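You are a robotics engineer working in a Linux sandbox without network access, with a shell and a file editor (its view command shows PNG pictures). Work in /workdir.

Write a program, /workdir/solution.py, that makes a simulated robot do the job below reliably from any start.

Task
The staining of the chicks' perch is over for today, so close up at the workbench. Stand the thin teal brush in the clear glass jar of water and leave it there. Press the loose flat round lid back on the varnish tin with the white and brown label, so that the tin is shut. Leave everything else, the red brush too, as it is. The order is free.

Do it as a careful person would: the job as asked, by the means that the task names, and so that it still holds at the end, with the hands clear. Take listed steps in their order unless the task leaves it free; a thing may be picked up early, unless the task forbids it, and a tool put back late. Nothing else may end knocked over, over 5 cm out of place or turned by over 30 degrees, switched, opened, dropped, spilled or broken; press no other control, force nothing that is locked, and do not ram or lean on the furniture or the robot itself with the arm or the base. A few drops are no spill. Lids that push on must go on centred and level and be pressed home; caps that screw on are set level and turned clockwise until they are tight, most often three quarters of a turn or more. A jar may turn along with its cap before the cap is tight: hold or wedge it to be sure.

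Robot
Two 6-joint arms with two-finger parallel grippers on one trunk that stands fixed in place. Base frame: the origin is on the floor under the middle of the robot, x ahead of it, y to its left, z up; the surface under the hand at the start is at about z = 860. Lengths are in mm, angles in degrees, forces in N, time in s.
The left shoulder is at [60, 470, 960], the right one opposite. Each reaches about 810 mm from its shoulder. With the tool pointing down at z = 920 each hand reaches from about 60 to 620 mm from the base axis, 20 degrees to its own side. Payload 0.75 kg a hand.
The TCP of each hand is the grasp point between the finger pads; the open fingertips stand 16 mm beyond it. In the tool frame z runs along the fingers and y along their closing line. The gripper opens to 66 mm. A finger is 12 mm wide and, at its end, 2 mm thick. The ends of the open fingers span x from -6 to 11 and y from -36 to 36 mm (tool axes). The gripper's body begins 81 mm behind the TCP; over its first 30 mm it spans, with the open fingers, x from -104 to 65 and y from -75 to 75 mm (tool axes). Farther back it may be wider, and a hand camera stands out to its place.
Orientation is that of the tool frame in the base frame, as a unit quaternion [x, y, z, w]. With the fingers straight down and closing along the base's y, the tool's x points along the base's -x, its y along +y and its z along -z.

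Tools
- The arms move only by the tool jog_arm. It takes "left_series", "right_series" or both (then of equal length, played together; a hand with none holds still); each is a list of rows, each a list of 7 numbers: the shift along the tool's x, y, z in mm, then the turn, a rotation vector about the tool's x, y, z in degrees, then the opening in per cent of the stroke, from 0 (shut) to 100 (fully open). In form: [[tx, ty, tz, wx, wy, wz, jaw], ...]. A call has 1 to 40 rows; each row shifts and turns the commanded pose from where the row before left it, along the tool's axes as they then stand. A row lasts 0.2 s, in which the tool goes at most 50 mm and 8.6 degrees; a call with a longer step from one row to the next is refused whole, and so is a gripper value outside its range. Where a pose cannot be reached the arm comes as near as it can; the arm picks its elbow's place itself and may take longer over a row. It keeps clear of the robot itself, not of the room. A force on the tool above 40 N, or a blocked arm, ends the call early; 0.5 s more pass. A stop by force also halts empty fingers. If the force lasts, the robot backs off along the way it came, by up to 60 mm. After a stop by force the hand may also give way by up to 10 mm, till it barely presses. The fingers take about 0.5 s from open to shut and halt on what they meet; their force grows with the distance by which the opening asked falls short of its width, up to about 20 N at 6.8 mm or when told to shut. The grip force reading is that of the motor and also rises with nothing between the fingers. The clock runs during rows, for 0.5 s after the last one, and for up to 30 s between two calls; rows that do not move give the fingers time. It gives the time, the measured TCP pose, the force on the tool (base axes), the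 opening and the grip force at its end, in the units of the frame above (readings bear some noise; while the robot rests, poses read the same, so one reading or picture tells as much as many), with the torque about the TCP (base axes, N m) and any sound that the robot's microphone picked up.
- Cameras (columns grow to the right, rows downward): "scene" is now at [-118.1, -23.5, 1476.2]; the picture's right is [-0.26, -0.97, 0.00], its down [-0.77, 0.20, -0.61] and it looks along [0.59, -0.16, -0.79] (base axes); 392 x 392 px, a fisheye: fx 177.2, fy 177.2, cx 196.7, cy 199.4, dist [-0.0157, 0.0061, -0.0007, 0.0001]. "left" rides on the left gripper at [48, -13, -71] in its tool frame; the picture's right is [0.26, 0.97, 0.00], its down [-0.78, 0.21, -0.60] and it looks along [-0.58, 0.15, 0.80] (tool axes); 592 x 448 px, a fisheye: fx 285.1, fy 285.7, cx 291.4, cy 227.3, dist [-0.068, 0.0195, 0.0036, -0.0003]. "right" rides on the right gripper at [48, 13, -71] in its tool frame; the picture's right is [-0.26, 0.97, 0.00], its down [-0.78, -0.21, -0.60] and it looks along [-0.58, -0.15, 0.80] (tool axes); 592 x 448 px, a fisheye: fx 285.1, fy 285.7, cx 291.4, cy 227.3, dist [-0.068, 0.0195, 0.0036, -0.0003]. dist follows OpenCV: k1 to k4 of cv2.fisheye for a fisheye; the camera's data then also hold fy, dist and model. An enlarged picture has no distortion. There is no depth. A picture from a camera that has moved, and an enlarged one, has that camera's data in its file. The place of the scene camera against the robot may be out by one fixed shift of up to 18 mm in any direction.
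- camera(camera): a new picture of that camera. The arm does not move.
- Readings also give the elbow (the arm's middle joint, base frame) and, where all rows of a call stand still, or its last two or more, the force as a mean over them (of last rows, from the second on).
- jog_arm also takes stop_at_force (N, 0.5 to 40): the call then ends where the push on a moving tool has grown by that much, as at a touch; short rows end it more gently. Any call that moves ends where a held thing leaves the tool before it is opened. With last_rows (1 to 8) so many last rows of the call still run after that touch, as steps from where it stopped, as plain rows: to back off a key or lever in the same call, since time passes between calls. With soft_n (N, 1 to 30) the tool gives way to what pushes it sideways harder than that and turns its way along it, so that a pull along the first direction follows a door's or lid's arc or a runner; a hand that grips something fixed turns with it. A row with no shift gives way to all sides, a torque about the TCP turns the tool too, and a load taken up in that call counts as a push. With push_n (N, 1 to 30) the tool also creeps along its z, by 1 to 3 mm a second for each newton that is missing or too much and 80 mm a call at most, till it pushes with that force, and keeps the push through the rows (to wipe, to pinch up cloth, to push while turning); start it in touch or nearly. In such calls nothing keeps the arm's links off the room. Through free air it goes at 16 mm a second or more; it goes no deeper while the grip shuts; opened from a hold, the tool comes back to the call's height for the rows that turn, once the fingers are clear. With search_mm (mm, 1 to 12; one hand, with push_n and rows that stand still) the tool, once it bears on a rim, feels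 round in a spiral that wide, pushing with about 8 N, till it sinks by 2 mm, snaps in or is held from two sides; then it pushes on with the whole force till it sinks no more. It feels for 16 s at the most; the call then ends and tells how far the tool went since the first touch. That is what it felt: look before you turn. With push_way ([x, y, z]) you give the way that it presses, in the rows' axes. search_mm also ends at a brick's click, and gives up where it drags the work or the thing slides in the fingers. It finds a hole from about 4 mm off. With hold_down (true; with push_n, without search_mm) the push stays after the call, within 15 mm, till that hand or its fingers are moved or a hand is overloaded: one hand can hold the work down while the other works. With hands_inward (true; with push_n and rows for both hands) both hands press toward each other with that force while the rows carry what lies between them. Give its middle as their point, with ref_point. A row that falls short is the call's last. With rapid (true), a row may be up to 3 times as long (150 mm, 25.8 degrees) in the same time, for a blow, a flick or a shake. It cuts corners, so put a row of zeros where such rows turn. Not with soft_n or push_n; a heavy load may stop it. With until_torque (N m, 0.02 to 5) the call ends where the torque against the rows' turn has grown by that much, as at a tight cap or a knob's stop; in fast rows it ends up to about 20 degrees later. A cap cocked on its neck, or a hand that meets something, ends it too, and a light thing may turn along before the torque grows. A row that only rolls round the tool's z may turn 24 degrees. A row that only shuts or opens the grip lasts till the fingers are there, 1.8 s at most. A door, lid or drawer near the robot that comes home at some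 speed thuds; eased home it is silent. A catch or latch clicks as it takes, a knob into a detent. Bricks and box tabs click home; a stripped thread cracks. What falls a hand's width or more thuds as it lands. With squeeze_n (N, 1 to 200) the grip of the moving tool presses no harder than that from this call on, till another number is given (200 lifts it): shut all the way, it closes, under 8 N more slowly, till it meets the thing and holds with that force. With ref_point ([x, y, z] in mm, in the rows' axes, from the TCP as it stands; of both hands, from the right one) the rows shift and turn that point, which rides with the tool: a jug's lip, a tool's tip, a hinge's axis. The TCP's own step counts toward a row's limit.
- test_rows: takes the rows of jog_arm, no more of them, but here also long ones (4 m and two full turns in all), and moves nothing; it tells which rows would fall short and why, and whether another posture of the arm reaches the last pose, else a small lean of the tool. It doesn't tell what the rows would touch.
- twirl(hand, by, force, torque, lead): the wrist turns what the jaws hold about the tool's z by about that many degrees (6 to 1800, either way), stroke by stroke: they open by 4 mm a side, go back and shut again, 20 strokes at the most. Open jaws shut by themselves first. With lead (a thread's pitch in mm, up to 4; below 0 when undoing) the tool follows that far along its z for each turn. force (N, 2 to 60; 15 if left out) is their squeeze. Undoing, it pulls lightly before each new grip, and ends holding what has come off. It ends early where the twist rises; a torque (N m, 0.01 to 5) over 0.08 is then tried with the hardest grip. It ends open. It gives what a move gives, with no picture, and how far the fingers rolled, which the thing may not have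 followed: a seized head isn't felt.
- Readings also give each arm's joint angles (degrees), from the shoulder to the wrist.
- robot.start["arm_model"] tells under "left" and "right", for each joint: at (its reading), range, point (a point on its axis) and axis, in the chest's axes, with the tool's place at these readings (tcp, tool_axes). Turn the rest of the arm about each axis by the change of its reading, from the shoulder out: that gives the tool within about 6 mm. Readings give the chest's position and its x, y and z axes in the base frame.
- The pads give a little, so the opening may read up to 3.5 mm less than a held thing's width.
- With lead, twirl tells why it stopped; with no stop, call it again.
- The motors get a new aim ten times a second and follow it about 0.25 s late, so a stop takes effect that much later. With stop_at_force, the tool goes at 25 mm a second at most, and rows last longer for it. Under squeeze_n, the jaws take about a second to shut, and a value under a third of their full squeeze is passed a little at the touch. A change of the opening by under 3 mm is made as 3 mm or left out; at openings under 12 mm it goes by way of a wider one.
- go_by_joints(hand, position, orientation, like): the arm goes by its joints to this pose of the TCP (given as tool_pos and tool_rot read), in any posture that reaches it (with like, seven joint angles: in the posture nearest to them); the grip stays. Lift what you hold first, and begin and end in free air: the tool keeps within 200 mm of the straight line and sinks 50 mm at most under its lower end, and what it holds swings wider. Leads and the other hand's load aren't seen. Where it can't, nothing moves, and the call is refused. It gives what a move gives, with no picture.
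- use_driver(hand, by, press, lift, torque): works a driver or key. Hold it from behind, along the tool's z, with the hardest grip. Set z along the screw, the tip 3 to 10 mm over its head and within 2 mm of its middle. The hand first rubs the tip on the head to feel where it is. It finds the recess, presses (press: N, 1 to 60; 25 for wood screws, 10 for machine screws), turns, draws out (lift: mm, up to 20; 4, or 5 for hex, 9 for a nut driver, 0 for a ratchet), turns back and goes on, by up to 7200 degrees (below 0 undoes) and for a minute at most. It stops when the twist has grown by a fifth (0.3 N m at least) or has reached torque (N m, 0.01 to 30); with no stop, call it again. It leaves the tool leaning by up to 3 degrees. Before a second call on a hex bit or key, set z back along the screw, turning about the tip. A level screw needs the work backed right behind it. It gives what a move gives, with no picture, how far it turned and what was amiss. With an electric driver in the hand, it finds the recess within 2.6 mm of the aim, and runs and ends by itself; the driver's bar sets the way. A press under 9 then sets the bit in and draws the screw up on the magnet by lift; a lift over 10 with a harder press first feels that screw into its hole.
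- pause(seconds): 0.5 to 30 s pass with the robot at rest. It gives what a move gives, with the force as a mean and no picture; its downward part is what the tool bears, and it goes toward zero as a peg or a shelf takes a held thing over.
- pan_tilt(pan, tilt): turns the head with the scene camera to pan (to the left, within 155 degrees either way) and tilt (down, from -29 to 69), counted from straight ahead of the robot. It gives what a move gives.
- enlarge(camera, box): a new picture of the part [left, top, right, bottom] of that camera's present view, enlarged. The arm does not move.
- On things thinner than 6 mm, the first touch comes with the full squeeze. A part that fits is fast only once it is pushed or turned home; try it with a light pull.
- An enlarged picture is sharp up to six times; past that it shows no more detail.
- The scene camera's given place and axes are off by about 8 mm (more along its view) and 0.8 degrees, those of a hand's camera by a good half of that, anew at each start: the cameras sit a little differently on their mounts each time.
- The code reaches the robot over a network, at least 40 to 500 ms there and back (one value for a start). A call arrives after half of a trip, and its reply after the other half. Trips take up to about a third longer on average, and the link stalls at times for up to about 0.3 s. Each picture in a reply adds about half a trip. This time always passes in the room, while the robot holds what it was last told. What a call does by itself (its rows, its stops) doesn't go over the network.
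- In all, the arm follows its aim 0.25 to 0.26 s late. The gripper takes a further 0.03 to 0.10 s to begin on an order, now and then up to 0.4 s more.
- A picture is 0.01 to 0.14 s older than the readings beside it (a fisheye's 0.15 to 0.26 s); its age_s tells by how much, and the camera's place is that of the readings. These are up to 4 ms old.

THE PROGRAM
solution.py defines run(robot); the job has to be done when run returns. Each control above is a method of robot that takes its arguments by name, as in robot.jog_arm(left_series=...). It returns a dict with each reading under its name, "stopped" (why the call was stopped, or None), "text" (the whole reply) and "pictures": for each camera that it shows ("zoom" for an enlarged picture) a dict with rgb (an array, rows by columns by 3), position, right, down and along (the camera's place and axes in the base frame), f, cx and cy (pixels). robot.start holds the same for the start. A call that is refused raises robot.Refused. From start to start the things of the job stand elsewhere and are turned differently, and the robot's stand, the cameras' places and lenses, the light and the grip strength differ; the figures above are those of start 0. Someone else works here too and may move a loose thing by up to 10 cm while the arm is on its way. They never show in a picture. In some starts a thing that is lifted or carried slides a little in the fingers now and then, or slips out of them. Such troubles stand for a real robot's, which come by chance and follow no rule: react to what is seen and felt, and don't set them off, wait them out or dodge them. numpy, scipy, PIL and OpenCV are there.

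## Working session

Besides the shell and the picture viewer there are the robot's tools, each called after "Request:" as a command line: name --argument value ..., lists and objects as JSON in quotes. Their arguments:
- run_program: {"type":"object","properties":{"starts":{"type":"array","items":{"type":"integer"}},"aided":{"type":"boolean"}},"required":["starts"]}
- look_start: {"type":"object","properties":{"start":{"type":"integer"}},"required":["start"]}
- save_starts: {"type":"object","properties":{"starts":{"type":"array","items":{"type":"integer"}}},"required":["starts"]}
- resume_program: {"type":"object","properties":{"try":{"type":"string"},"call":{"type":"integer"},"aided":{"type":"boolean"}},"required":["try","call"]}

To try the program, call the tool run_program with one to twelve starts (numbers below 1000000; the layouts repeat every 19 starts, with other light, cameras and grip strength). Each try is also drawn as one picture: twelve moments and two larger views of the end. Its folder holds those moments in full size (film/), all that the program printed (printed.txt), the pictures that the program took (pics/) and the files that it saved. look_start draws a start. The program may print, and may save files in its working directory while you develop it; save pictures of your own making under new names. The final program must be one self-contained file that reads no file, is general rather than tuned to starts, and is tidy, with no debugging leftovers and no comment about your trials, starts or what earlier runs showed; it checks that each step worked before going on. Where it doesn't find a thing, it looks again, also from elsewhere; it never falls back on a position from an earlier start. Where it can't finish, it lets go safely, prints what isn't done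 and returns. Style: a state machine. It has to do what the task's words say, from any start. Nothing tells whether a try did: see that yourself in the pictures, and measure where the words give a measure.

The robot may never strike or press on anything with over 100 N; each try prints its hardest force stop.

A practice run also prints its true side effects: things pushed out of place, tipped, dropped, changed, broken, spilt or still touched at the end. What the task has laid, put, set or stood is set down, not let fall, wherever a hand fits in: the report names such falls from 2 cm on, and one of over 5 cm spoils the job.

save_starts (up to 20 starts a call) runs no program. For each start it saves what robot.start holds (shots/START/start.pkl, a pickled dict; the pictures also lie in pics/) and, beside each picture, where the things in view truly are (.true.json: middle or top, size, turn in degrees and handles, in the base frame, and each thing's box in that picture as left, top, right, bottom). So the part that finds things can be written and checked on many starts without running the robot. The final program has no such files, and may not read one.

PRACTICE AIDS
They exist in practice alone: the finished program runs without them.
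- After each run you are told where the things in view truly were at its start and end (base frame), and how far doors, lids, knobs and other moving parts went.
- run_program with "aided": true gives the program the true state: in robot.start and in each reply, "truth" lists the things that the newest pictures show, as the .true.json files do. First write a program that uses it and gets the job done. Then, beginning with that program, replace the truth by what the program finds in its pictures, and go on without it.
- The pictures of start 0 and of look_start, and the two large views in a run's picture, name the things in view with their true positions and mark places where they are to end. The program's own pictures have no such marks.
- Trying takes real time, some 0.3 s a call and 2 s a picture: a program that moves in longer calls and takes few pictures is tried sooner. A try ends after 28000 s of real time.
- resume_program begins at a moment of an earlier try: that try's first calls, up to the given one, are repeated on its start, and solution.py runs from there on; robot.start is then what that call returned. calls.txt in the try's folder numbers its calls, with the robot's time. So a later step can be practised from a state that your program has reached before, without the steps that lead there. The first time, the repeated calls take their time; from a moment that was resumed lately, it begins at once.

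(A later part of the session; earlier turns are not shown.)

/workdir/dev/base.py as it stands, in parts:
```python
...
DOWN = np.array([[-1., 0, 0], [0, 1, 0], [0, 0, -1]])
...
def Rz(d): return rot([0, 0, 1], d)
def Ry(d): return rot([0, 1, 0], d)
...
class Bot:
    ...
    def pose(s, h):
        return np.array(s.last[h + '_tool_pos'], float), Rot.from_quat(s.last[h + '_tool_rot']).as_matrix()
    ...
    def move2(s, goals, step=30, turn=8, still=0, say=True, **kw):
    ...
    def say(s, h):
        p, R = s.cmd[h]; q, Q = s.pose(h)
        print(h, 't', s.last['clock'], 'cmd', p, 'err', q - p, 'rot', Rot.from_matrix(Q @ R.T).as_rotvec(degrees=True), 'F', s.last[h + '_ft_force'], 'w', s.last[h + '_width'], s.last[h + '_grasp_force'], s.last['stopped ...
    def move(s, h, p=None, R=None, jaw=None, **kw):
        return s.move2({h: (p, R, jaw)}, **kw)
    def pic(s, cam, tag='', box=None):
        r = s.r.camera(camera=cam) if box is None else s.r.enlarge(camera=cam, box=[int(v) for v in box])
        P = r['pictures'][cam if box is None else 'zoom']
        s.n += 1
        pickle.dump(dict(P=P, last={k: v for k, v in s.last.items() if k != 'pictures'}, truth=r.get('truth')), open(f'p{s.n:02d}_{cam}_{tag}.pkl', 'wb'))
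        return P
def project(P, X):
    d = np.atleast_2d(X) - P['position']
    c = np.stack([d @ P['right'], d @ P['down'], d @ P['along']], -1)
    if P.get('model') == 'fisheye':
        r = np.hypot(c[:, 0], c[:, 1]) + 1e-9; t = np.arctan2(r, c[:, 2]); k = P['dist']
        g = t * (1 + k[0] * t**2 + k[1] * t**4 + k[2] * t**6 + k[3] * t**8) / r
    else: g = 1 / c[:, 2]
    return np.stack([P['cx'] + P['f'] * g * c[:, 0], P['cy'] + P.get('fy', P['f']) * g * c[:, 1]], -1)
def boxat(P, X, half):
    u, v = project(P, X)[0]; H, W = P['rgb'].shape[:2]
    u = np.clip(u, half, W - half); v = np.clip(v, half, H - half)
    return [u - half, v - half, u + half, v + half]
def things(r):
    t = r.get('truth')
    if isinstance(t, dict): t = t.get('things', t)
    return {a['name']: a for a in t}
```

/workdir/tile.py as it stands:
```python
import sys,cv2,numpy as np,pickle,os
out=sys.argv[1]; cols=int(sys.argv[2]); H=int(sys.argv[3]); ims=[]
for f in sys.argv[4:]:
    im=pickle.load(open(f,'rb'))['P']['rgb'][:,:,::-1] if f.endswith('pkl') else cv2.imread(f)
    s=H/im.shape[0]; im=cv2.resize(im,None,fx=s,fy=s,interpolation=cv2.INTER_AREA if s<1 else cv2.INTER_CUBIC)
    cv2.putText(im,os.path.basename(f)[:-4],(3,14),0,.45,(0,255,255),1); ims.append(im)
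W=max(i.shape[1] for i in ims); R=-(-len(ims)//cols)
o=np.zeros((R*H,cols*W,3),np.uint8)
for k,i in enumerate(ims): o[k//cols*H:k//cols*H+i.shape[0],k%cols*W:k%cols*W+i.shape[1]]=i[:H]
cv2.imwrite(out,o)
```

View /workdir/v/a.png

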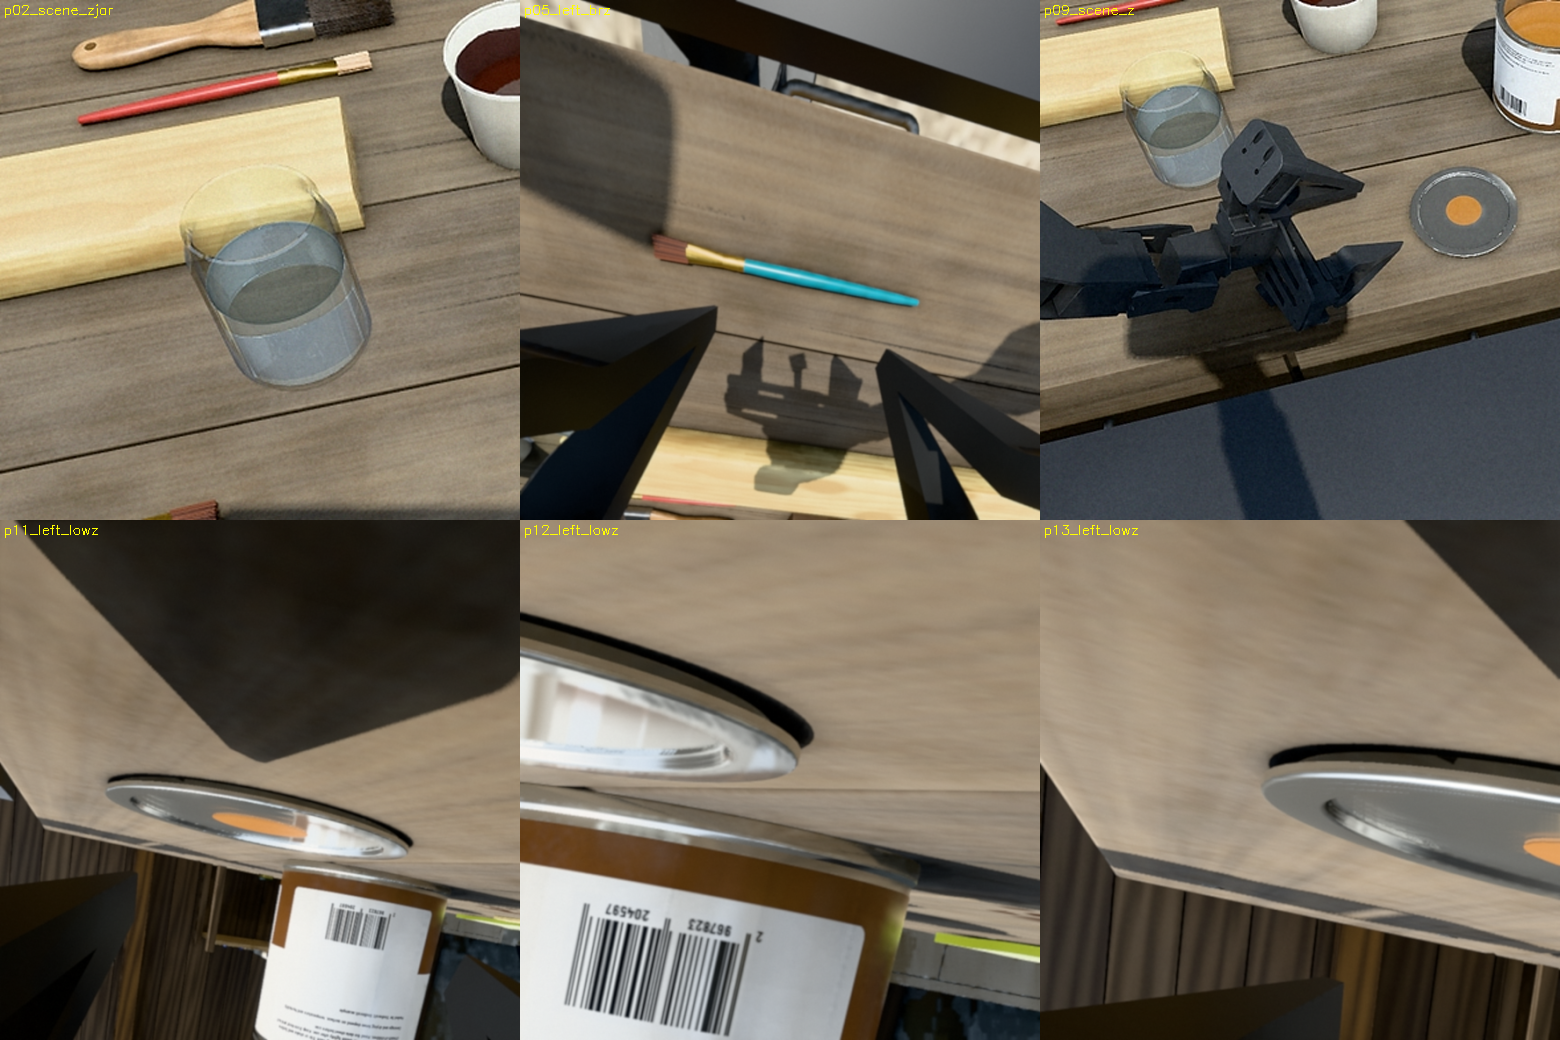

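```bash
cd /workdir; cat >> dev/base.py <<'E'
def tool(az, pitch, roll=0):
    """az: heading of fingers; pitch: 90 = straight down"""
    return Rz(az) @ Ry(pitch - 90) @ DOWN @ Rz(roll)
E
cat > dev/e3.py <<'E'
def run(robot):
    b = Bot(robot)
    T = things(robot.start)
    lid = np.array(T['lid']['centre'])
    h = 'right'
    b.move(h, lid + [0, 0, 100], DOWN)
    for j in (100, 50, 15, 0):
        b.move(h, jaw=j, still=3)
        P = b.pic(h, f'j{j}'); b.pic(h, f'j{j}z', [170, 60, 420, 310])
    for dx in (0, -25, -38, -42, -46, -50, -54, -58, -70):
        b.move(h, lid + [dx, 0, 35], DOWN, say=False)
        r = b.move(h, lid + [dx, 0, 3], DOWN, step=3, still=3)
        print(things(r)['lid'], r['right_ft_torque'])
        b.pic(h, f'dx{dx}')
E
cat dev/base.py dev/e3.py > solution.py
```

```text
(no output)
```

Request:
run_program --starts '[0]' --aided true

```text
start 0: the program ran to its end; ended at 49 s after 40 calls; force stops 0; side effects: none; picture: runs/005_start0/film.png
truly, at the start (base frame, mm): teal brush middle [302.0, 244.0, 865.0], turned -90.0 degrees; water jar middle [415.0, 93.0, 915.0], turned 65.0 degrees; wood varnish tin middle [408.0, -257.0, 918.0], turned 91.0 degrees; lid middle [290.0, -140.0, 862.0], turned -90.0 degrees; short perch rail middle [535.0, 360.0, 879.0], turned -89.0 degrees; stain cup middle [560.0, -70.0, 896.0], turned -90.0 degrees; open stain tin middle [550.0, -440.0, 918.0], turned -90.0 degrees; right bench drawer middle [416.0, -190.0, 730.0], slid to 0.0 (shut 0.0, open 330.0)
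truly, at the end (base frame, mm): teal brush middle [302.0, 244.0, 865.0], turned -90.0 degrees; water jar middle [415.0, 93.0, 915.0], turned 65.0 degrees; wood varnish tin middle [408.0, -257.0, 918.0], turned 91.0 degrees; lid middle [279.0, -143.0, 862.0], turned -90.0 degrees; right bench drawer middle [416.0, -190.0, 730.0], slid to 0.0 (shut 0.0, open 330.0); stain cup middle [560.0, -70.0, 896.0], turned -90.0 degrees; short perch rail middle [535.0, 360.0, 879.0], turned -89.0 degrees; open stain tin middle [550.0, -440.0, 918.0], turned -90.0 degrees; stirring stick middle [655.0, -255.0, 862.0], turned 0.0 degrees
truly, parts that move: right bench drawer slides from 0 (shut) to 330 (open) mm: 0 at the start, 0 to 0 on the way, 0 at the end
-140.  962.] err [0.5 1.  0.5] rot [ 0.3 -0.2  0. ] F [3.4, 5.2, 5.6] w 0.0 15.8 None
right t 13.3 cmd [ 290. -140.  865.] err [ 2.8  3.5 14.2] rot [ 1.3 -0.7  0. ] F [2.2, 2.5, 21.0] w 0.0 15.8 None
{'name': 'lid', 'centre': [290.0, -139.0, 862.0], 'size': [105.0, 105.0, 4.0], 'yaw': -90.0, 'tilt': 0, 'foot_top_z': [860.0, 863.0]} [-0.6, 0.34, 0.06]
right t 17.7 cmd [ 265. -140.  865.] err [ 3.   3.4 13.9] rot [ 0.9 -0.7  0.1] F [-1.7, 0.3, 22.9] w 0.0 15.5 None
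{'name': 'lid', 'centre': [286.0, -139.0, 862.0], 'size': [105.0, 105.0, 4.0], 'yaw': -90.0, 'tilt': 0, 'foot_top_z': [860.0, 863.0]} [-0.64, 0.33, 0.02]
right t 22.1 cmd [ 252. -140.  865.] err [ 2.9  3.3 14.1] rot [ 1.1 -0.8  0.1] F [0.0, 0.3, 23.0] w 0.0 15.2 None
{'name': 'lid', 'centre': [285.0, -139.0, 862.0], 'size': [105.0, 105.0, 4.0], 'yaw': -90.0, 'tilt': 0, 'foot_top_z': [860.0, 864.0]} [-0.64, 0.32, -0.02]
right t 26.6 cmd [ 248. -140.  865.] err [ 2.6  2.8 13.9] rot [ 1.  -0.8  0.1] F [-0.9, 1.9, 23.6] w 0.0 15.9 None
{'name': 'lid', 'centre': [284.0, -139.0, 862.0], 'size': [105.0, 105.0, 4.0], 'yaw': -90.0, 'tilt': 0, 'foot_top_z': [860.0, 864.0]} [-0.68, 0.31, 0.05]
right t 31.0 cmd [ 244. -140.  865.] err [ 2.6  4.3 14. ] rot [ 1.  -0.8  0.1] F [2.8, 3.6, 22.3] w 0.0 15.9 None
{'name': 'lid', 'centre': [283.0, -140.0, 862.0], 'size': [105.0, 105.0, 4.0], 'yaw': -90.0, 'tilt': 0, 'foot_top_z': [860.0, 864.0]} [-0.61, 0.3, 0.02]
right t 35.4 cmd [ 240. -140.  865.] err [ 2.9  4.1 14.1] rot [ 1.  -0.7  0. ] F [2.1, 2.8, 22.3] w 0.0 16.4 None
{'name': 'lid', 'centre': [282.0, -141.0, 862.0], 'size': [105.0, 105.0, 4.0], 'yaw': -90.0, 'tilt': 0, 'foot_top_z': [860.0, 864.0]} [-0.63, 0.38, 0.02]
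right t 39.8 cmd [ 236. -140.  865.] err [ 2.4  4.3 14.1] rot [ 1.  -0.7  0.1] F [0.1, -0.2, 22.3] w 0.0 15.9 None
{'name': 'lid', 'centre': [282.0, -141.0, 862.0], 'size': [105.0, 105.0, 4.0], 'yaw': -90.0, 'tilt': 0, 'foot_top_z': [860.0, 864.0]} [-0.63, 0.32, 0.01]
right t 44.3 cmd [ 232. -140.  865.] err [ 2.2  3.6 14.3] rot [ 1.  -0.8  0. ] F [1.8, 2.3, 25.4] w 0.0 15.6 None
{'name': 'lid', 'centre': [281.0, -142.0, 862.0], 'size': [105.0, 105.0, 4.0], 'yaw': -90.0, 'tilt': 0, 'foot_top_z': [860.0, 864.0]} [-0.71, 0.39, 0.01]
right t 48.7 cmd [ 220. -140.  865.] err [ 1.4  3.2 11. ] rot [ 0.7 -0.6  0.1] F [0.9, 3.4, 20.5] w 0.0 16.1 None
{'name': 'lid', 'centre': [279.0, -143.0, 862.0], 'size': [105.0, 105.0, 4.0], 'yaw': -90.0, 'tilt': 0, 'foot_top_z': [860.0, 863.0]} [-0.71, 0.19, 0.05]
```

```bash
cd /workdir/runs/005_start0; ls *.pkl; head -5 printed.txt; python3 ../../tile.py ../../v/a.png 3 448 p02* p04* p08* p10* p14* p16*
```

```text
p01_right_j100.pkl
p02_right_j100z.pkl
p03_right_j50.pkl
p04_right_j50z.pkl
p05_right_j15.pkl
p06_right_j15z.pkl
p07_right_j0.pkl
p08_right_j0z.pkl
p09_right_dx0.pkl
p10_right_dx-25.pkl
p11_right_dx-38.pkl
p12_right_dx-42.pkl
p13_right_dx-46.pkl
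p14_right_dx-50.pkl
p15_right_dx-54.pkl
p16_right_dx-58.pkl
p17_right_dx-70.pkl
right t 2.0 cmd [ 290. -140.  962.] err [1.9 1.1 4.4] rot [ 0.5 -0.3  0.1] F [1.9, 2.9, 7.3] w 66.0 0.1 None
right t 3.3 cmd [ 290. -140.  962.] err [1.7 1.  3.6] rot [ 0.3 -0.3  0.1] F [2.5, 1.2, 7.1] w 66.0 0.1 None
right t 5.1 cmd [ 290. -140.  962.] err [1.  0.8 1.8] rot [ 0.2 -0.1  0.1] F [2.4, 4.2, 5.4] w 33.0 0.0 None
right t 6.8 cmd [ 290. -140.  962.] err [0.9 0.6 1.4] rot [ 0.1 -0.3  0.1] F [1.3, 1.0, 5.1] w 10.0 0.0 None
right t 8.6 cmd [ 290. -140.  962.] err [0.5 1.  0.5] rot [ 0.3 -0.2  0. ] F [3.4, 5.2, 5.6] w 0.0 15.8 None
```

View /workdir/v/a.png

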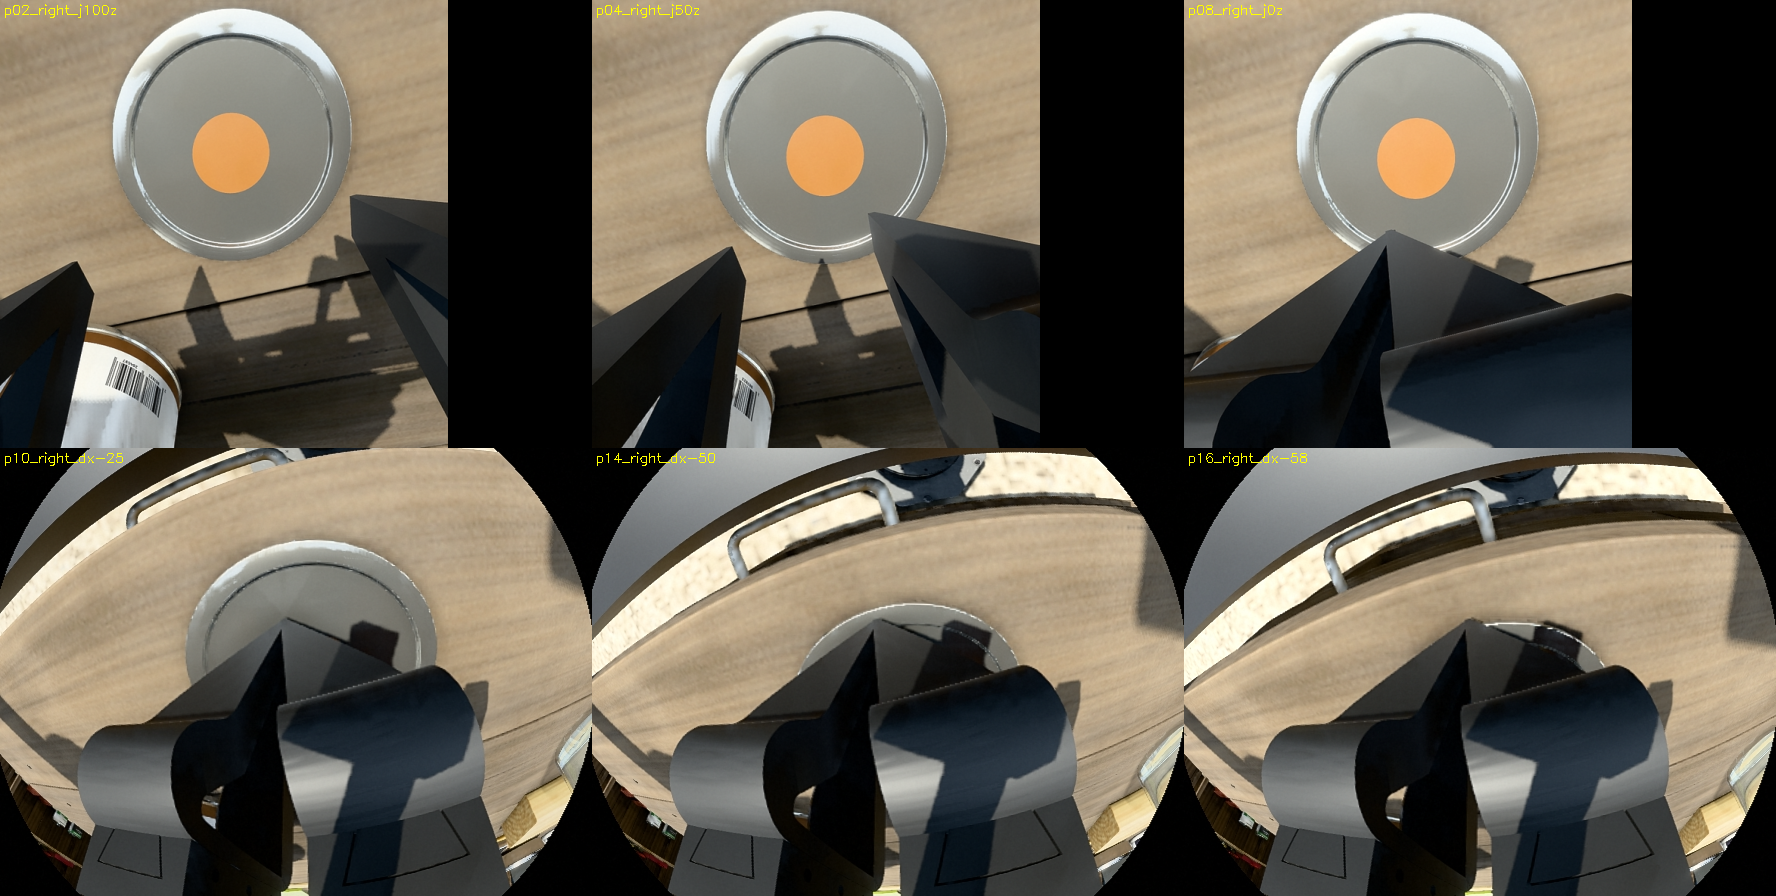

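```bash
cd /workdir; cat > dev/e3.py <<'E'
def run(robot):
    b = Bot(robot)
    T = things(robot.start)
    lid = np.array(T['lid']['centre'])
    h = 'right'
    b.move(h, lid + [0, 0, 100], DOWN, jaw=0)
    for dy in (38, 41, 44, 47, 49, 51, 53, 55, 58):
        r = b.move(h, lid + [0, dy, 35], DOWN, say=False)
        lid = np.array(things(r)['lid']['centre'])
        r = b.move(h, lid + [0, dy, 35], DOWN, say=False)
        r = b.move(h, lid + [0, dy, 8], DOWN, step=3, still=3, say=False)
        t = things(r)['lid']
        print(dy, b.pose(h)[0] - t['centre'], r['right_ft_force'], t['centre'], t['tilt'], t['foot_top_z'])
        b.pic(h, f'dy{dy}')
        r = b.move(h, b.pose(h)[0] + [0, 0, 20], DOWN, step=5, say=False)
E
cat dev/base.py dev/e3.py > solution.py
```

```text
(no output)
```

Request:
run_program --starts '[0]' --aided true

```text
start 0: the program ran to its end; ended at 60 s after 46 calls; force stops 0; side effects: none; picture: runs/006_start0/film.png
truly, at the start (base frame, mm): teal brush middle [302.0, 244.0, 865.0], turned -90.0 degrees; water jar middle [415.0, 93.0, 915.0], turned 65.0 degrees; wood varnish tin middle [408.0, -257.0, 918.0], turned 91.0 degrees; lid middle [290.0, -140.0, 862.0], turned -90.0 degrees; short perch rail middle [535.0, 360.0, 879.0], turned -89.0 degrees; stain cup middle [560.0, -70.0, 896.0], turned -90.0 degrees; open stain tin middle [550.0, -440.0, 918.0], turned -90.0 degrees; right bench drawer middle [416.0, -190.0, 730.0], slid to 0.0 (shut 0.0, open 330.0)
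truly, at the end (base frame, mm): teal brush middle [302.0, 244.0, 865.0], turned -90.0 degrees; water jar middle [415.0, 93.0, 915.0], turned 65.0 degrees; wood varnish tin middle [408.0, -257.0, 918.0], turned 91.0 degrees; lid middle [285.0, -150.0, 862.0], turned -89.0 degrees; right bench drawer middle [416.0, -190.0, 730.0], slid to 0.0 (shut 0.0, open 330.0); stain cup middle [560.0, -70.0, 896.0], turned -90.0 degrees; short perch rail middle [535.0, 360.0, 879.0], turned -89.0 degrees; stirring stick middle [655.0, -255.0, 862.0], turned 0.0 degrees; middle bench drawer middle [416.0, 270.0, 730.0], slid to 0.0 (shut 0.0, open 330.0); red brush middle [650.0, 130.0, 865.0], turned -86.0 degrees; open stain tin middle [550.0, -440.0, 918.0], turned -90.0 degrees
truly, parts that move: right bench drawer slides from 0 (shut) to 330 (open) mm: 0 at the start, 0 to 0 on the way, 0 at the end; middle bench drawer slides from 0 (shut) to 330 (open) mm: 0 at the start, 0 to 0 on the way, 0 at the end
right t 2.0 cmd [ 290. -140.  962.] err [2.3 0.2 5. ] rot [ 0.5 -0.3  0.1] F [1.9, 2.8, 7.4] w 0.0 16.1 None
38 [ 2.  40.5 16.9] [4.5, 5.1, 14.7] [290.0, -140.0, 862.0] 0 [860.0, 864.0]
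41 [ 2.4 43.8 16.9] [3.8, 6.0, 14.0] [289.0, -141.0, 862.0] 0 [860.0, 864.0]
44 [ 2.4 46.1 17.1] [3.3, 6.8, 15.3] [289.0, -141.0, 862.0] 0 [860.0, 864.0]
47 [ 3.  49.7 17.4] [5.3, 7.9, 15.9] [288.0, -143.0, 862.0] 0 [860.0, 864.0]
49 [ 1.5 51.5 17.1] [1.1, 3.4, 12.1] [287.0, -144.0, 862.0] 0 [860.0, 864.0]
51 [ 1.5 54.9 17.2] [2.2, 4.5, 11.7] [287.0, -144.0, 862.0] 0 [860.0, 864.0]
53 [ 0.3 56.  17.1] [2.8, 4.9, 15.6] [286.0, -146.0, 862.0] 1 [860.0, 865.0]
55 [ 0.8 58.3 16.2] [3.4, 5.3, 10.4] [286.0, -146.0, 863.0] 1 [860.0, 866.0]
58 [ 1.1 61.4 14.9] [1.9, 3.7, 5.8] [285.0, -148.0, 862.0] 0 [860.0, 863.0]
```

```bash
cd /workdir; python3 -c "
import pickle
for f in ['runs/005_start0/p01_right_j100.pkl','runs/005_start0/p02_right_j100z.pkl']:
    d=pickle.load(open(f,'rb')); print(d['truth'][:4])
"; ls runs/005_start0/pics | head -20; head -c 900 runs/003_start0/printed.txt
cat > dev/gt.py <<'E'
import sys; sys.path.insert(0,'/workdir/dev')
from base import *
from scipy.optimize import least_squares
import json, itertools
def corners(t):
    c=np.array(list(itertools.product((-.5,.5),repeat=3)))*t['size']
    return c@Rz(t['yaw']).T+t['centre']
def moved(P,x):
    R=Rot.from_rotvec(np.radians(x[3:6])).as_matrix(); Q=dict(P)
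    Q['position']=P['position']+x[:3]
    for k in('right','down','along'): Q[k]=R@P[k]
    return Q
def fit(P,T):
    T=[t for t in T if 'box' in t and 'size' in t and t['tilt']==0 and t['size'][0]<300]
    def res(x):
        Q=moved(P,x); r=[]
        for t in T:
            uv=project(Q,corners(t)); r+=list(np.r_[uv.min(0),uv.max(0)]-t['box'])
        return np.r_[r,x[:3]/50,x[3:]/20]
    s=least_squares(res,np.zeros(6),loss='soft_l1')
    return s.x,np.sqrt(np.mean(s.fun**2)),len(T)
if __name__=='__main__':
  for s in range(20):
    d=pickle.load(open(f'shots/{s}/start.pkl','rb'))
    o=f'{s:2d}'
    for c in('scene','left','right'):
        x,e,n=fit(d['pictures'][c],json.load(open(f'shots/{s}/pics/000_{c}.true.json'))['things'])
        o+=' | '+' '.join(f'{v:5.1f}' for v in x)+f' e{e:.1f} n{n}'
    print(o)
E
echo; python3 dev/gt.py
```

```text
[{'name': 'teal brush', 'centre': [302.0, 244.0, 865.0], 'size': [199.0, 14.0, 10.0], 'yaw': -90.0, 'tilt': 0, 'foot_top_z': [860.0, 870.0]}, {'name': 'water jar', 'centre': [415.0, 93.0, 915.0], 'size': [82.0, 81.0, 110.0], 'yaw': 65.0, 'tilt': 0, 'foot_top_z': [860.0, 970.0]}, {'name': 'wood varnish tin', 'centre': [408.0, -257.0, 918.0], 'size': [106.0, 106.0, 117.0], 'yaw': 91.0, 'tilt': 0, 'foot_top_z': [860.0, 977.0]}, {'name': 'lid', 'centre': [290.0, -140.0, 862.0], 'size': [105.0, 105.0, 4.0], 'yaw': -90.0, 'tilt': 0, 'foot_top_z': [860.0, 863.0]}]
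[{'name': 'teal brush', 'centre': [302.0, 244.0, 865.0], 'size': [199.0, 14.0, 10.0], 'yaw': -90.0, 'tilt': 0, 'foot_top_z': [860.0, 870.0]}, {'name': 'water jar', 'centre': [415.0, 93.0, 915.0], 'size': [82.0, 81.0, 110.0], 'yaw': 65.0, 'tilt': 0, 'foot_top_z': [860.0, 970.0]}, {'name': 'wood varnish tin', 'centre': [408.0, -257.0, 918.0], 'size': [106.0, 106.0, 117.0], 'yaw': 91.0, 'tilt': 0, 'foot_top_z': [860.0, 977.0]}, {'name': 'lid', 'centre': [290.0, -140.0, 862.0], 'size': [105.0, 105.0, 4.0], 'yaw': -90.0, 'tilt': 0, 'foot_top_z': [860.0, 863.0]}]
000_left.json
000_left.png
000_right.json
000_right.png
000_scene.json
000_scene.png
003_right.json
003_right.png
004_zoom.json
004_zoom.png
007_right.json
007_right.png
008_zoom.json
008_zoom.png
010_right.json
010_right.png
011_zoom.json
011_zoom.png
013_right.json
013_right.png
[{'name': 'teal brush', 'centre': [302.0, 244.0, 865.0], 'size': [199.0, 14.0, 10.0], 'yaw': -90.0, 'tilt': 0, 'foot_top_z': [860.0, 870.0]}, {'name': 'water jar', 'centre': [415.0, 93.0, 915.0], 'size': [82.0, 81.0, 110.0], 'yaw': 65.0, 'tilt': 0, 'foot_top_z': [860.0, 970.0]}, {'name': 'wood varnish tin', 'centre': [408.0, -257.0, 918.0], 'size': [106.0, 106.0, 117.0], 'yaw': 91.0, 'tilt': 0, 'foot_top_z': [860.0, 977.0]}, {'name': 'lid', 'centre': [290.0, -140.0, 862.0], 'size': [105.0, 105.0, 4.0], 'yaw': -90.0, 'tilt': 0, 'foot_top_z': [860.0, 863.0]}, {'name': 'short perch rail', 'centre': [535.0, 360.0, 879.0], 'size': [620.0, 89.0, 38.0], 'yaw': -89.0, 'tilt': 0, 'foot_top_z': [860.0, 898.0]}, {'name': 'stain cup', 'centre': [560.0, -70.0, 896.0], 'size': [98.0, 96.0, 72.0], 'yaw': -90.0, 'tilt': 0, 'foot_top_z': [860.0, 932.0]}, {'name': 'open stain tin', 'centre': [550.0, -440.
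 0 |  -9.8 -20.1  25.5   0.5   0.5   0.9 e2.0 n6 |  34.5  24.6  21.9  -4.0   8.3  -2.7 e14.3 n5 |  30.1  19.5  44.5  -3.5   9.0  -3.7 e11.7 n6
 1 | -46.9 -48.1   0.5   3.1  -0.9   0.7 e1.6 n5 |  16.2  27.3  32.5  -0.9   7.8   0.1 e8.0 n5 | -158.7  85.8 -62.5   1.4 -15.6 -16.1 e10.2 n3
 2 |  -4.0 -27.5  20.9   1.4  -0.4   0.7 e1.7 n5 |  -5.4   5.3  -2.4   0.6  -1.2   1.6 e14.0 n5 | -14.5  72.4  15.8  -7.9  -1.1  -5.1 e16.7 n5
 3 |  -7.7   0.5  19.2  -0.2   0.7  -0.1 e1.6 n6 |  -4.4  13.1   1.9   0.2  -0.5   0.6 e15.7 n6 |  10.5  -4.5  23.3  -0.9   4.9  -5.9 e15.9 n6
 4 |   4.7  -7.3 -22.1   1.6  -0.2   0.4 e1.6 n6 |  32.0  21.4  32.9  -2.2   5.7   1.6 e16.7 n6 |  91.7  11.0  57.8  -1.2  15.6   3.2 e15.4 n6
 5 |   4.7 -19.0   1.7   0.8   0.4   0.5 e1.6 n6 | -13.4  17.5 -13.1  -6.9  -0.6   4.2 e15.2 n5 |   1.8   2.1  10.7  -0.8  -0.5  -2.7 e5.1 n5
 6 |  -6.4   5.4  31.4  -0.1   2.0  -0.7 e1.3 n5 |  33.9 222.7 -258.7 -25.6 -19.5 -14.0 e9.6 n4 |  98.6  12.4  67.0  -1.1  15.8  -1.0 e9.1 n5
 7 | -47.7 -25.6  -4.2   3.1  -2.0   1.2 e2.0 n4 |  53.3  56.2  74.6   0.1   0.3  -9.8 e11.2 n4 | -51.7  70.4  56.2  -9.2  -1.6   1.1 e18.3 n4
 8 |  -6.8  -6.5  -9.7  -0.1  -0.3  -1.0 e1.7 n6 |  22.0 -34.0  28.1   5.0   4.5  -1.5 e19.8 n5 | -21.9   2.7  16.9  -0.3   1.7  -3.8 e15.0 n4
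 9 | -24.8  52.2  54.0  -2.7   1.0  -1.3 e2.6 n5 |  -2.0  -5.8 -11.2   1.7  -3.1   0.0 e9.7 n5 | -39.9  80.6  18.4 -10.4  -3.9  -5.1 e13.0 n4
10 |  11.2  28.8  46.6  -1.7   2.0  -1.2 e2.3 n5 |  58.4  22.7 -66.5  -9.7   7.4  -6.7 e13.7 n4 |  65.7 117.7  30.6 -18.7  12.7  -5.8 e12.7 n5
11 |  31.4 -22.6  49.5   0.7   3.9   1.6 e2.2 n6 | 115.2  26.3 -147.9 -15.7  11.0  -3.2 e17.1 n4 |   6.9  -6.0  14.7  -2.0   1.2  -0.4 e10.3 n6
12 | -15.4  12.0  29.2   0.9   0.8  -1.1 e2.0 n5 |  -9.9  -5.0  -8.6   1.3  -3.1   1.4 e17.7 n5 |  92.1 166.8 103.4 -18.6  17.4  -6.7 e6.2 n4
13 |   1.5 -63.3   4.3   3.3   0.2   2.2 e1.3 n5 |  17.6 -16.7 -197.3 -21.4   3.1   5.0 e11.2 n3 |   9.3  34.2  58.6  -4.2   4.8  -1.0 e10.3 n5
14 |  -9.1  15.8  29.1  -2.0   0.1  -1.7 e1.9 n6 |  -3.4 -35.7   4.8   4.0  -1.4   4.7 e8.1 n5 |  46.6  86.1  68.5  -8.6   9.9  -9.0 e11.9 n6
15 | -18.5 -40.3  22.2   3.0   0.7   0.7 e1.0 n5 |  56.4  27.6 -11.6  -4.2   9.6   2.4 e10.8 n4 |  -9.1  11.9  14.4  -1.4  -0.5  -3.4 e9.5 n5
16 | -18.2   3.8   6.6  -0.1  -0.7  -0.1 e1.2 n6 |  43.9  36.6 -80.8 -13.3   8.1   4.3 e10.2 n4 |  33.6  -2.1  51.2   2.7   4.5  -2.3 e13.5 n6
17 |  17.8  21.0  77.0  -0.9   5.6   0.6 e2.2 n5 |  -8.6  -0.3 -22.5  -3.9   3.3   3.8 e14.4 n4 |  46.2  36.9  54.2  -7.1   9.4  -2.5 e5.8 n5
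18 | -19.7  -0.4   3.0   0.5  -1.3   0.1 e1.2 n6 | -22.2 -30.0  -5.7   3.5  -2.7  -0.6 e14.9 n5 |  29.0  -1.7  21.2   2.3   5.4  -1.3 e9.0 n4
19 |   7.4  -0.9  25.8   0.5   1.5   0.3 e1.6 n5 |  11.4   8.0  22.6  -1.2   3.7  -4.4 e8.1 n5 |  29.8  64.2  51.4  -9.2   8.2  -5.0 e16.0 n5
```

```bash
cd /workdir; cat >> dev/base.py <<'E'
SIDE = {'left': -1, 'right': 1}
LIM = np.array([[-175, 175], [-104, 70], [2, 178], [-175, 175], [-105, 126], [-175, 175.]])
def shoulder(h): return np.array([60, -470. * SIDE[h], 960])
def fk(h, q):
    s = SIDE[h]
    R = Rz(s * q[0]) @ Ry(q[1]); e = shoulder(h) + R @ [59.55, 0, 300]
    R = R @ Ry(q[2]); w = e + R @ [0, 0, 300]
    R = R @ Rz(s * q[3]) @ Ry(q[4]) @ Rz(s * q[5])
    return w + 200 * R[:, 2], R, e, w
def wrap(a): return (a + 180) % 360 - 180
def ik(h, p, R, flip=False):
    s = SIDE[h]; w = p - 200 * R[:, 2] - shoulder(h); L = np.linalg.norm(w); U = np.hypot(59.55, 300)
    if L > U + 299: return None
    az = np.degrees(np.arctan2(w[1], w[0])); off = np.degrees(np.arctan2(59.55, 300))
    q1 = np.degrees(np.arccos(w[2] / L) - np.arccos((U * U + L * L - 9e4) / (2 * U * L))) - off
    q2 = 180 - np.degrees(np.arccos((U * U + 9e4 - L * L) / (600 * U))) + off
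    M = (Rz(az) @ Ry(q1 + q2)).T @ R
    a, b, c = np.degrees([np.arctan2(M[1, 2], M[0, 2]), np.arccos(np.clip(M[2, 2], -1, 1)), np.arctan2(M[2, 1], -M[2, 0])])
    if flip: a, b, c = wrap(a + 180), -b, wrap(c + 180)
    return np.array([s * az, q1, q2, s * a, b, s * c])
def joints(r, h): return np.delete(r[h + '_joint angles'], 2)
def rays(P, uv):
    uv = np.atleast_2d(uv).astype(float)
    x = (uv[:, 0] - P['cx']) / P['f']; y = (uv[:, 1] - P['cy']) / P.get('fy', P['f']); z = np.ones_like(x)
    if P.get('model') == 'fisheye':
        r = np.hypot(x, y) + 1e-9; t = r.copy(); k = P['dist']
        for _ in range(12): t = r / (1 + k[0] * t**2 + k[1] * t**4 + k[2] * t**6 + k[3] * t**8)
        x, y, z = x * np.sin(t) / r, y * np.sin(t) / r, np.cos(t)
    d = np.outer(x, P['right']) + np.outer(y, P['down']) + np.outer(z, P['along'])
    return d / np.linalg.norm(d, axis=1, keepdims=True)
def onplane(P, uv, z):
    d = rays(P, uv); return P['position'] + d * ((z - P['position'][2]) / d[:, 2])[:, None]
E
python3 -c "
import sys; sys.path.insert(0,'dev')
from base import *
for s in (0,1,2):
  d=pickle.load(open(f'shots/{s}/start.pkl','rb'))
  for h in SIDE:
    p,R,e,w=fk(h,joints(d,h)); Q=Rot.from_quat(d[h+'_tool_rot']).as_matrix(); print(p-d[h+'_tool_pos'],Rot.from_matrix(R@Q.T).as_rotvec(degrees=True),ik(h,p,R)-joints(d,h))
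d=pickle.load(open('runs/004_start0/p10_left_low.pkl','rb'))['last'];h='left'
p,R,e,w=fk(h,joints(d,h)); Q=Rot.from_quat(d[h+'_tool_rot']).as_matrix(); print(p-d[h+'_tool_pos'],Rot.from_matrix(R@Q.T).as_rotvec(degrees=True),joints(d,h))
for roll in(90,-90):
  print(roll,tool(0,0,roll)[:,1])
  for y in(-290,-190,-40,60): print(y,ik('right',np.array([175,y,870]),tool(0,30,roll)),ik('right',np.array([175,y,1000]),tool(0,0,roll)))
  for t in([408,-257],[517,-257],[409,37],[600,-300]): print(t,ik('right',np.array([t[0]-75,t[1],980]),tool(0,3,roll)))
"
cat > dev/e4.py <<'E'
def run(robot):
    b = Bot(robot)
    T = things(robot.start)
    lid = np.array(T['lid']['centre']); tin = np.array(T['wood varnish tin']['centre'])
    jar = np.array(T['water jar']['centre']); br = np.array(T['teal brush']['centre'])
    b.move2({'left': ([300, 470, 1160], DOWN, 100), 'right': ([300, -470, 1160], DOWN, 100)}, step=45, say=False)
    b.last = robot.pan_tilt(pan=0, tilt=50)
    robot.pause(seconds=0.5)
    S = b.pic('scene')
    for y in (-250, 30, 310): b.pic('scene', f't{y}', boxat(S, [380, y, 880], 52))
    for n, X in (('lid', lid - [40, 0, 0]), ('tin', tin), ('jar', jar), ('br', br)): b.pic('scene', n, boxat(S, X, 30))
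    yaw = T['teal brush']['yaw']; d = Rz(yaw)[:, 0]
    R = tool(yaw + 180, 90); g = br - 45 * d
    q = ik('left', g + [0, 0, 150], R)
    if q is not None and abs(q[5]) < 170:
        b.last = robot.go_by_joints(hand='left', position=list(g + [0, 0, 150]), orientation=list(Rot.from_matrix(R).as_quat()), like=list(np.insert(q, 2, 0)))
        b.cmd['left'] = (g + [0, 0, 150], R); b.say('left'); b.move('left')
        b.pic('left', 'br'); b.pic('left', 'brz', [140, 0, 440, 300]); b.pic('scene', 'lhand', boxat(S, g + [0, 0, 130], 30))
        b.move('left', g + [0, 0, 170], say=False)
        b.last = robot.go_by_joints(hand='left', position=[300, 470, 1160], orientation=[0, 1, 0, 0], like=[0, -19, 0, 91, 0, 109, 0])
        b.cmd['left'] = (np.array([300, 470, 1160.]), DOWN)
    h = 'right'
    def shots(tag):
        b.move(h, say=False); b.pic(h, tag); b.pic(h, tag + 'z', [140, 0, 440, 300]); b.pic('scene', 'r' + tag, boxat(S, b.pose(h)[0], 30))
    b.move(h, tin + [0, 0, 200], DOWN, step=45, say=False)
    b.move(h, tin + [0, 0, 130], DOWN, say=False); shots('tin')
    b.move(h, lid + [0, 0, 200], DOWN, say=False)
    b.move(h, lid + [-10, 0, 90], DOWN, say=False); shots('lid')
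    b.move(h, lid + [-110, 0, 90], tool(0, 30, -90), say=False)
    b.move(h, lid + [-90, 0, 50], tool(0, 30, -90), jaw=50, say=False); shots('pinch')
    print(joints(b.last, h))
    R = b.cmd[h][1]
    print(robot.test_rows(right_series=[[*(R.T @ [-40, 0, 0]), 0, 0, 0, 50]] + [[*(R.T @ [0, 0, -10]), 0, 0, 0, 50]] * 12)['text'])
    b.move(h, lid + [-90, 0, 180], tool(0, 0, -90), say=False)
    b.move(h, tin + [-75, 0, 125], say=False)
    b.move(h, tin + [-75, 0, 90], jaw=5, say=False); shots('place')
    print(joints(b.last, h))
E
cat dev/base.py dev/e4.py > solution.py
```

```text
[-0.   0.  -0.4] [-0.  0.  0.] [ 0.  0.  0.  0. -0.  0.]
[ 0.2  0.4 -0.4] [ 0.  0. -0.] [-0. -0.  0.  0.  0. -0.]
[-0.4  0.3 -0. ] [-0.   0.1 -0.1] [ 0. -0.  0.  0.  0.  0.]
[ 0.2 -0.  -0.5] [0.  0.  0.1] [ 0.  0. -0. -0.  0. -0.]
[-0.4  0.  -0.4] [ 0.1  0.1 -0.1] [ 0. -0.  0. -0.  0.  0.]
[ 0.2  0.1 -0.5] [-0.1 -0.1  0.1] [ 0.  0. -0.  0. -0.  0.]
[-0.3 -0.2 -0.7] [ 0.1 -0.   0. ] [  67.3   25.3  113.   169.5   23.2 -173.3]
90 [0. 0. 1.]
-290 [ 107.9    5.6  154.8  -63.1   67.5 -110.2] [ 115.3   -1.5  152.1  -67.6  102.1 -117. ]
-190 [ 101.7   16.   134.9  -64.9   69.5 -120.6] [ 106.9   11.2  132.9  -76.2   99.8 -124.8]
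-40 [  97.7   33.7   99.7  -62.7   75.  -138.1] [ 101.2   30.7   98.   -83.    98.7 -140.7]
60 [  96.3   49.7   67.9  -60.5   81.5 -153. ] [  99.1   47.5   65.9  -86.4   98.4 -156.4]
[408, -257] [  71.     4.5  147.2 -105.4   78.4 -117.3]
[517, -257] [  49.4   11.4  135.8 -124.3   66.6 -116.7]
[409, 37] [  81.7   43.6   75.4  -91.4   81.3 -151.1]
[600, -300] [  32.7   15.6  128.2 -140.3   57.5 -112.2]
-90 [-0.  0. -1.]
-290 [107.9   5.6 154.8 -63.1  67.5  69.8] [115.3  -1.5 152.1 -67.6 102.1  63. ]
-190 [101.7  16.  134.9 -64.9  69.5  59.4] [106.9  11.2 132.9 -76.2  99.8  55.2]
-40 [ 97.7  33.7  99.7 -62.7  75.   41.9] [101.2  30.7  98.  -83.   98.7  39.3]
60 [ 96.3  49.7  67.9 -60.5  81.5  27. ] [ 99.1  47.5  65.9 -86.4  98.4  23.6]
[408, -257] [  71.     4.5  147.2 -105.4   78.4   62.7]
[517, -257] [  49.4   11.4  135.8 -124.3   66.6   63.3]
[409, 37] [ 81.7  43.6  75.4 -91.4  81.3  28.9]
[600, -300] [  32.7   15.6  128.2 -140.3   57.5   67.8]
```

```bash
cd /workdir; cat >> dev/base.py <<'E'
def follow(b, h, poses, jaw=None, **kw):
    jaw = b.jaw[h] if jaw is None else jaw
    rows = []; p0, R0 = b.cmd[h]
    for p, R in poses:
        rows.append([*map(float, R0.T @ (p - p0)), *map(float, Rot.from_matrix(R0.T @ R).as_rotvec(degrees=True)), float(jaw)]); p0, R0 = p, R
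    for k in range(0, len(rows), 40):
        b.last = b.r.jog_arm(**{h + '_series': rows[k:k + 40]}, **kw)
        if b.last['stopped']: print('STOP', b.last['stopped'])
    b.cmd[h] = (p0, R0); b.jaw[h] = jaw
    return b.last
def glide(b, h, p, R, flip=False, jaw=None):
    q0 = ik(h, *b.cmd[h], flip=joints(b.last, h)[4] < 0); q1 = ik(h, np.array(p, float), R, flip)
    for n in range(2, 120):
        P = [fk(h, q0 + (q1 - q0) * k / n)[:2] for k in range(n + 1)]
        if all(np.linalg.norm(a[0] - c[0]) < 45 and np.degrees(Rot.from_matrix(a[1].T @ c[1]).magnitude()) < 8.3 for a, c in zip(P, P[1:])): break
    return follow(b, h, P[1:], jaw)
E
python3 - <<'E'
s=open('dev/e4.py').read()
a=s.index("    b.move(h, lid + [-110, 0, 90]")
s=s[:a]+'''    b.move(h, lid + [-50, 0, 200], DOWN, say=False)
    glide(b, h, lid + [-110, 0, 180], tool(0, 30, 90)); b.say(h)
    b.move(h, lid + [-90, 0, 65], tool(0, 30, 90), jaw=50, say=False); shots('pinch')
    print(joints(b.last, h))
    R = b.cmd[h][1]
    print(robot.test_rows(right_series=[[*(R.T @ [-40, 0, -5]), 0, 0, 0, 50]] + [[*(R.T @ [0, 0, -10]), 0, 0, 0, 50]] * 12)['text'])
    b.move(h, lid + [-90, 0, 200], tool(0, 0, 90), say=False)
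    b.move(h, tin + [-75, 0, 145], say=False)
    b.move(h, tin + [-75, 0, 90], jaw=5, say=False); shots('place')
    print(joints(b.last, h))
'''
open('dev/e4.py','w').write(s)
E
cat dev/base.py dev/e4.py > solution.py
```

```text
(no output)
```

Request:
run_program --starts '[0]' --aided true

```text
start 0: the program ran to its end; ended at 36 s after 45 calls; force stops 0; side effects: none; picture: runs/007_start0/film.png
truly, at the start (base frame, mm): teal brush middle [302.0, 244.0, 865.0], turned -90.0 degrees; water jar middle [415.0, 93.0, 915.0], turned 65.0 degrees; wood varnish tin middle [408.0, -257.0, 918.0], turned 91.0 degrees; lid middle [290.0, -140.0, 862.0], turned -90.0 degrees; short perch rail middle [535.0, 360.0, 879.0], turned -89.0 degrees; stain cup middle [560.0, -70.0, 896.0], turned -90.0 degrees; open stain tin middle [550.0, -440.0, 918.0], turned -90.0 degrees; right bench drawer middle [416.0, -190.0, 730.0], slid to 0.0 (shut 0.0, open 330.0)
truly, at the end (base frame, mm): teal brush middle [302.0, 244.0, 865.0], turned -90.0 degrees; water jar middle [415.0, 93.0, 915.0], turned 65.0 degrees; wood varnish tin middle [408.0, -257.0, 918.0], turned 91.0 degrees; lid middle [290.0, -140.0, 862.0], turned -90.0 degrees; open stain tin middle [550.0, -440.0, 918.0], turned -90.0 degrees; right bench drawer middle [416.0, -190.0, 730.0], slid to 0.0 (shut 0.0, open 330.0); stain cup middle [560.0, -70.0, 896.0], turned -90.0 degrees; stirring stick middle [655.0, -255.0, 862.0], turned 0.0 degrees; short perch rail middle [535.0, 360.0, 879.0], turned -89.0 degrees
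truly, parts that move: right bench drawer slides from 0 (shut) to 330 (open) mm: 0 at the start, 0 to 0 on the way, 0 at the end; middle bench drawer slides from 0 (shut) to 330 (open) mm: 0 at the start, 0 to 0 on the way, 0 at the end
left t 7.3 cmd [ 302.  289. 1015.] err [0.5 0.9 1.2] rot [ 0.2 -0.  -0.2] F [1.7, -1.0, 7.6] w 66.0 0.1 None
left t 8.1 cmd [ 302.  289. 1015.] err [0.3 0.7 0.8] rot [ 0.2 -0.  -0.2] F [1.6, 0.7, 6.1] w 66.0 0.0 None
right t 28.2 cmd [ 180. -140. 1042.] err [-1.   2.3 -3.8] rot [-0.2 -0.5 -0.8] F [-3.0, 14.3, 0.5] w 66.0 0.1 None
[  95.8   11.5  122.8  -64.3   73.6 -137.2]
right hand would fall short: row 8, 9, 10, 11, 12, 13 (row 8: the arm would meet the robot's body; short by 10.0 mm and 0.0 degrees; no clear posture reaches the last pose from here)
[  71.     0.1  146.3 -106.2   79.9 -121.3]
```

```bash
cd /workdir/runs/007_start0; python3 ../../tile.py ../../v/a.png 4 336 p01* p02* p03* p04* p11* p12* p18* p19* p20* p21* p22* p23*
```

```text
(no output)
```

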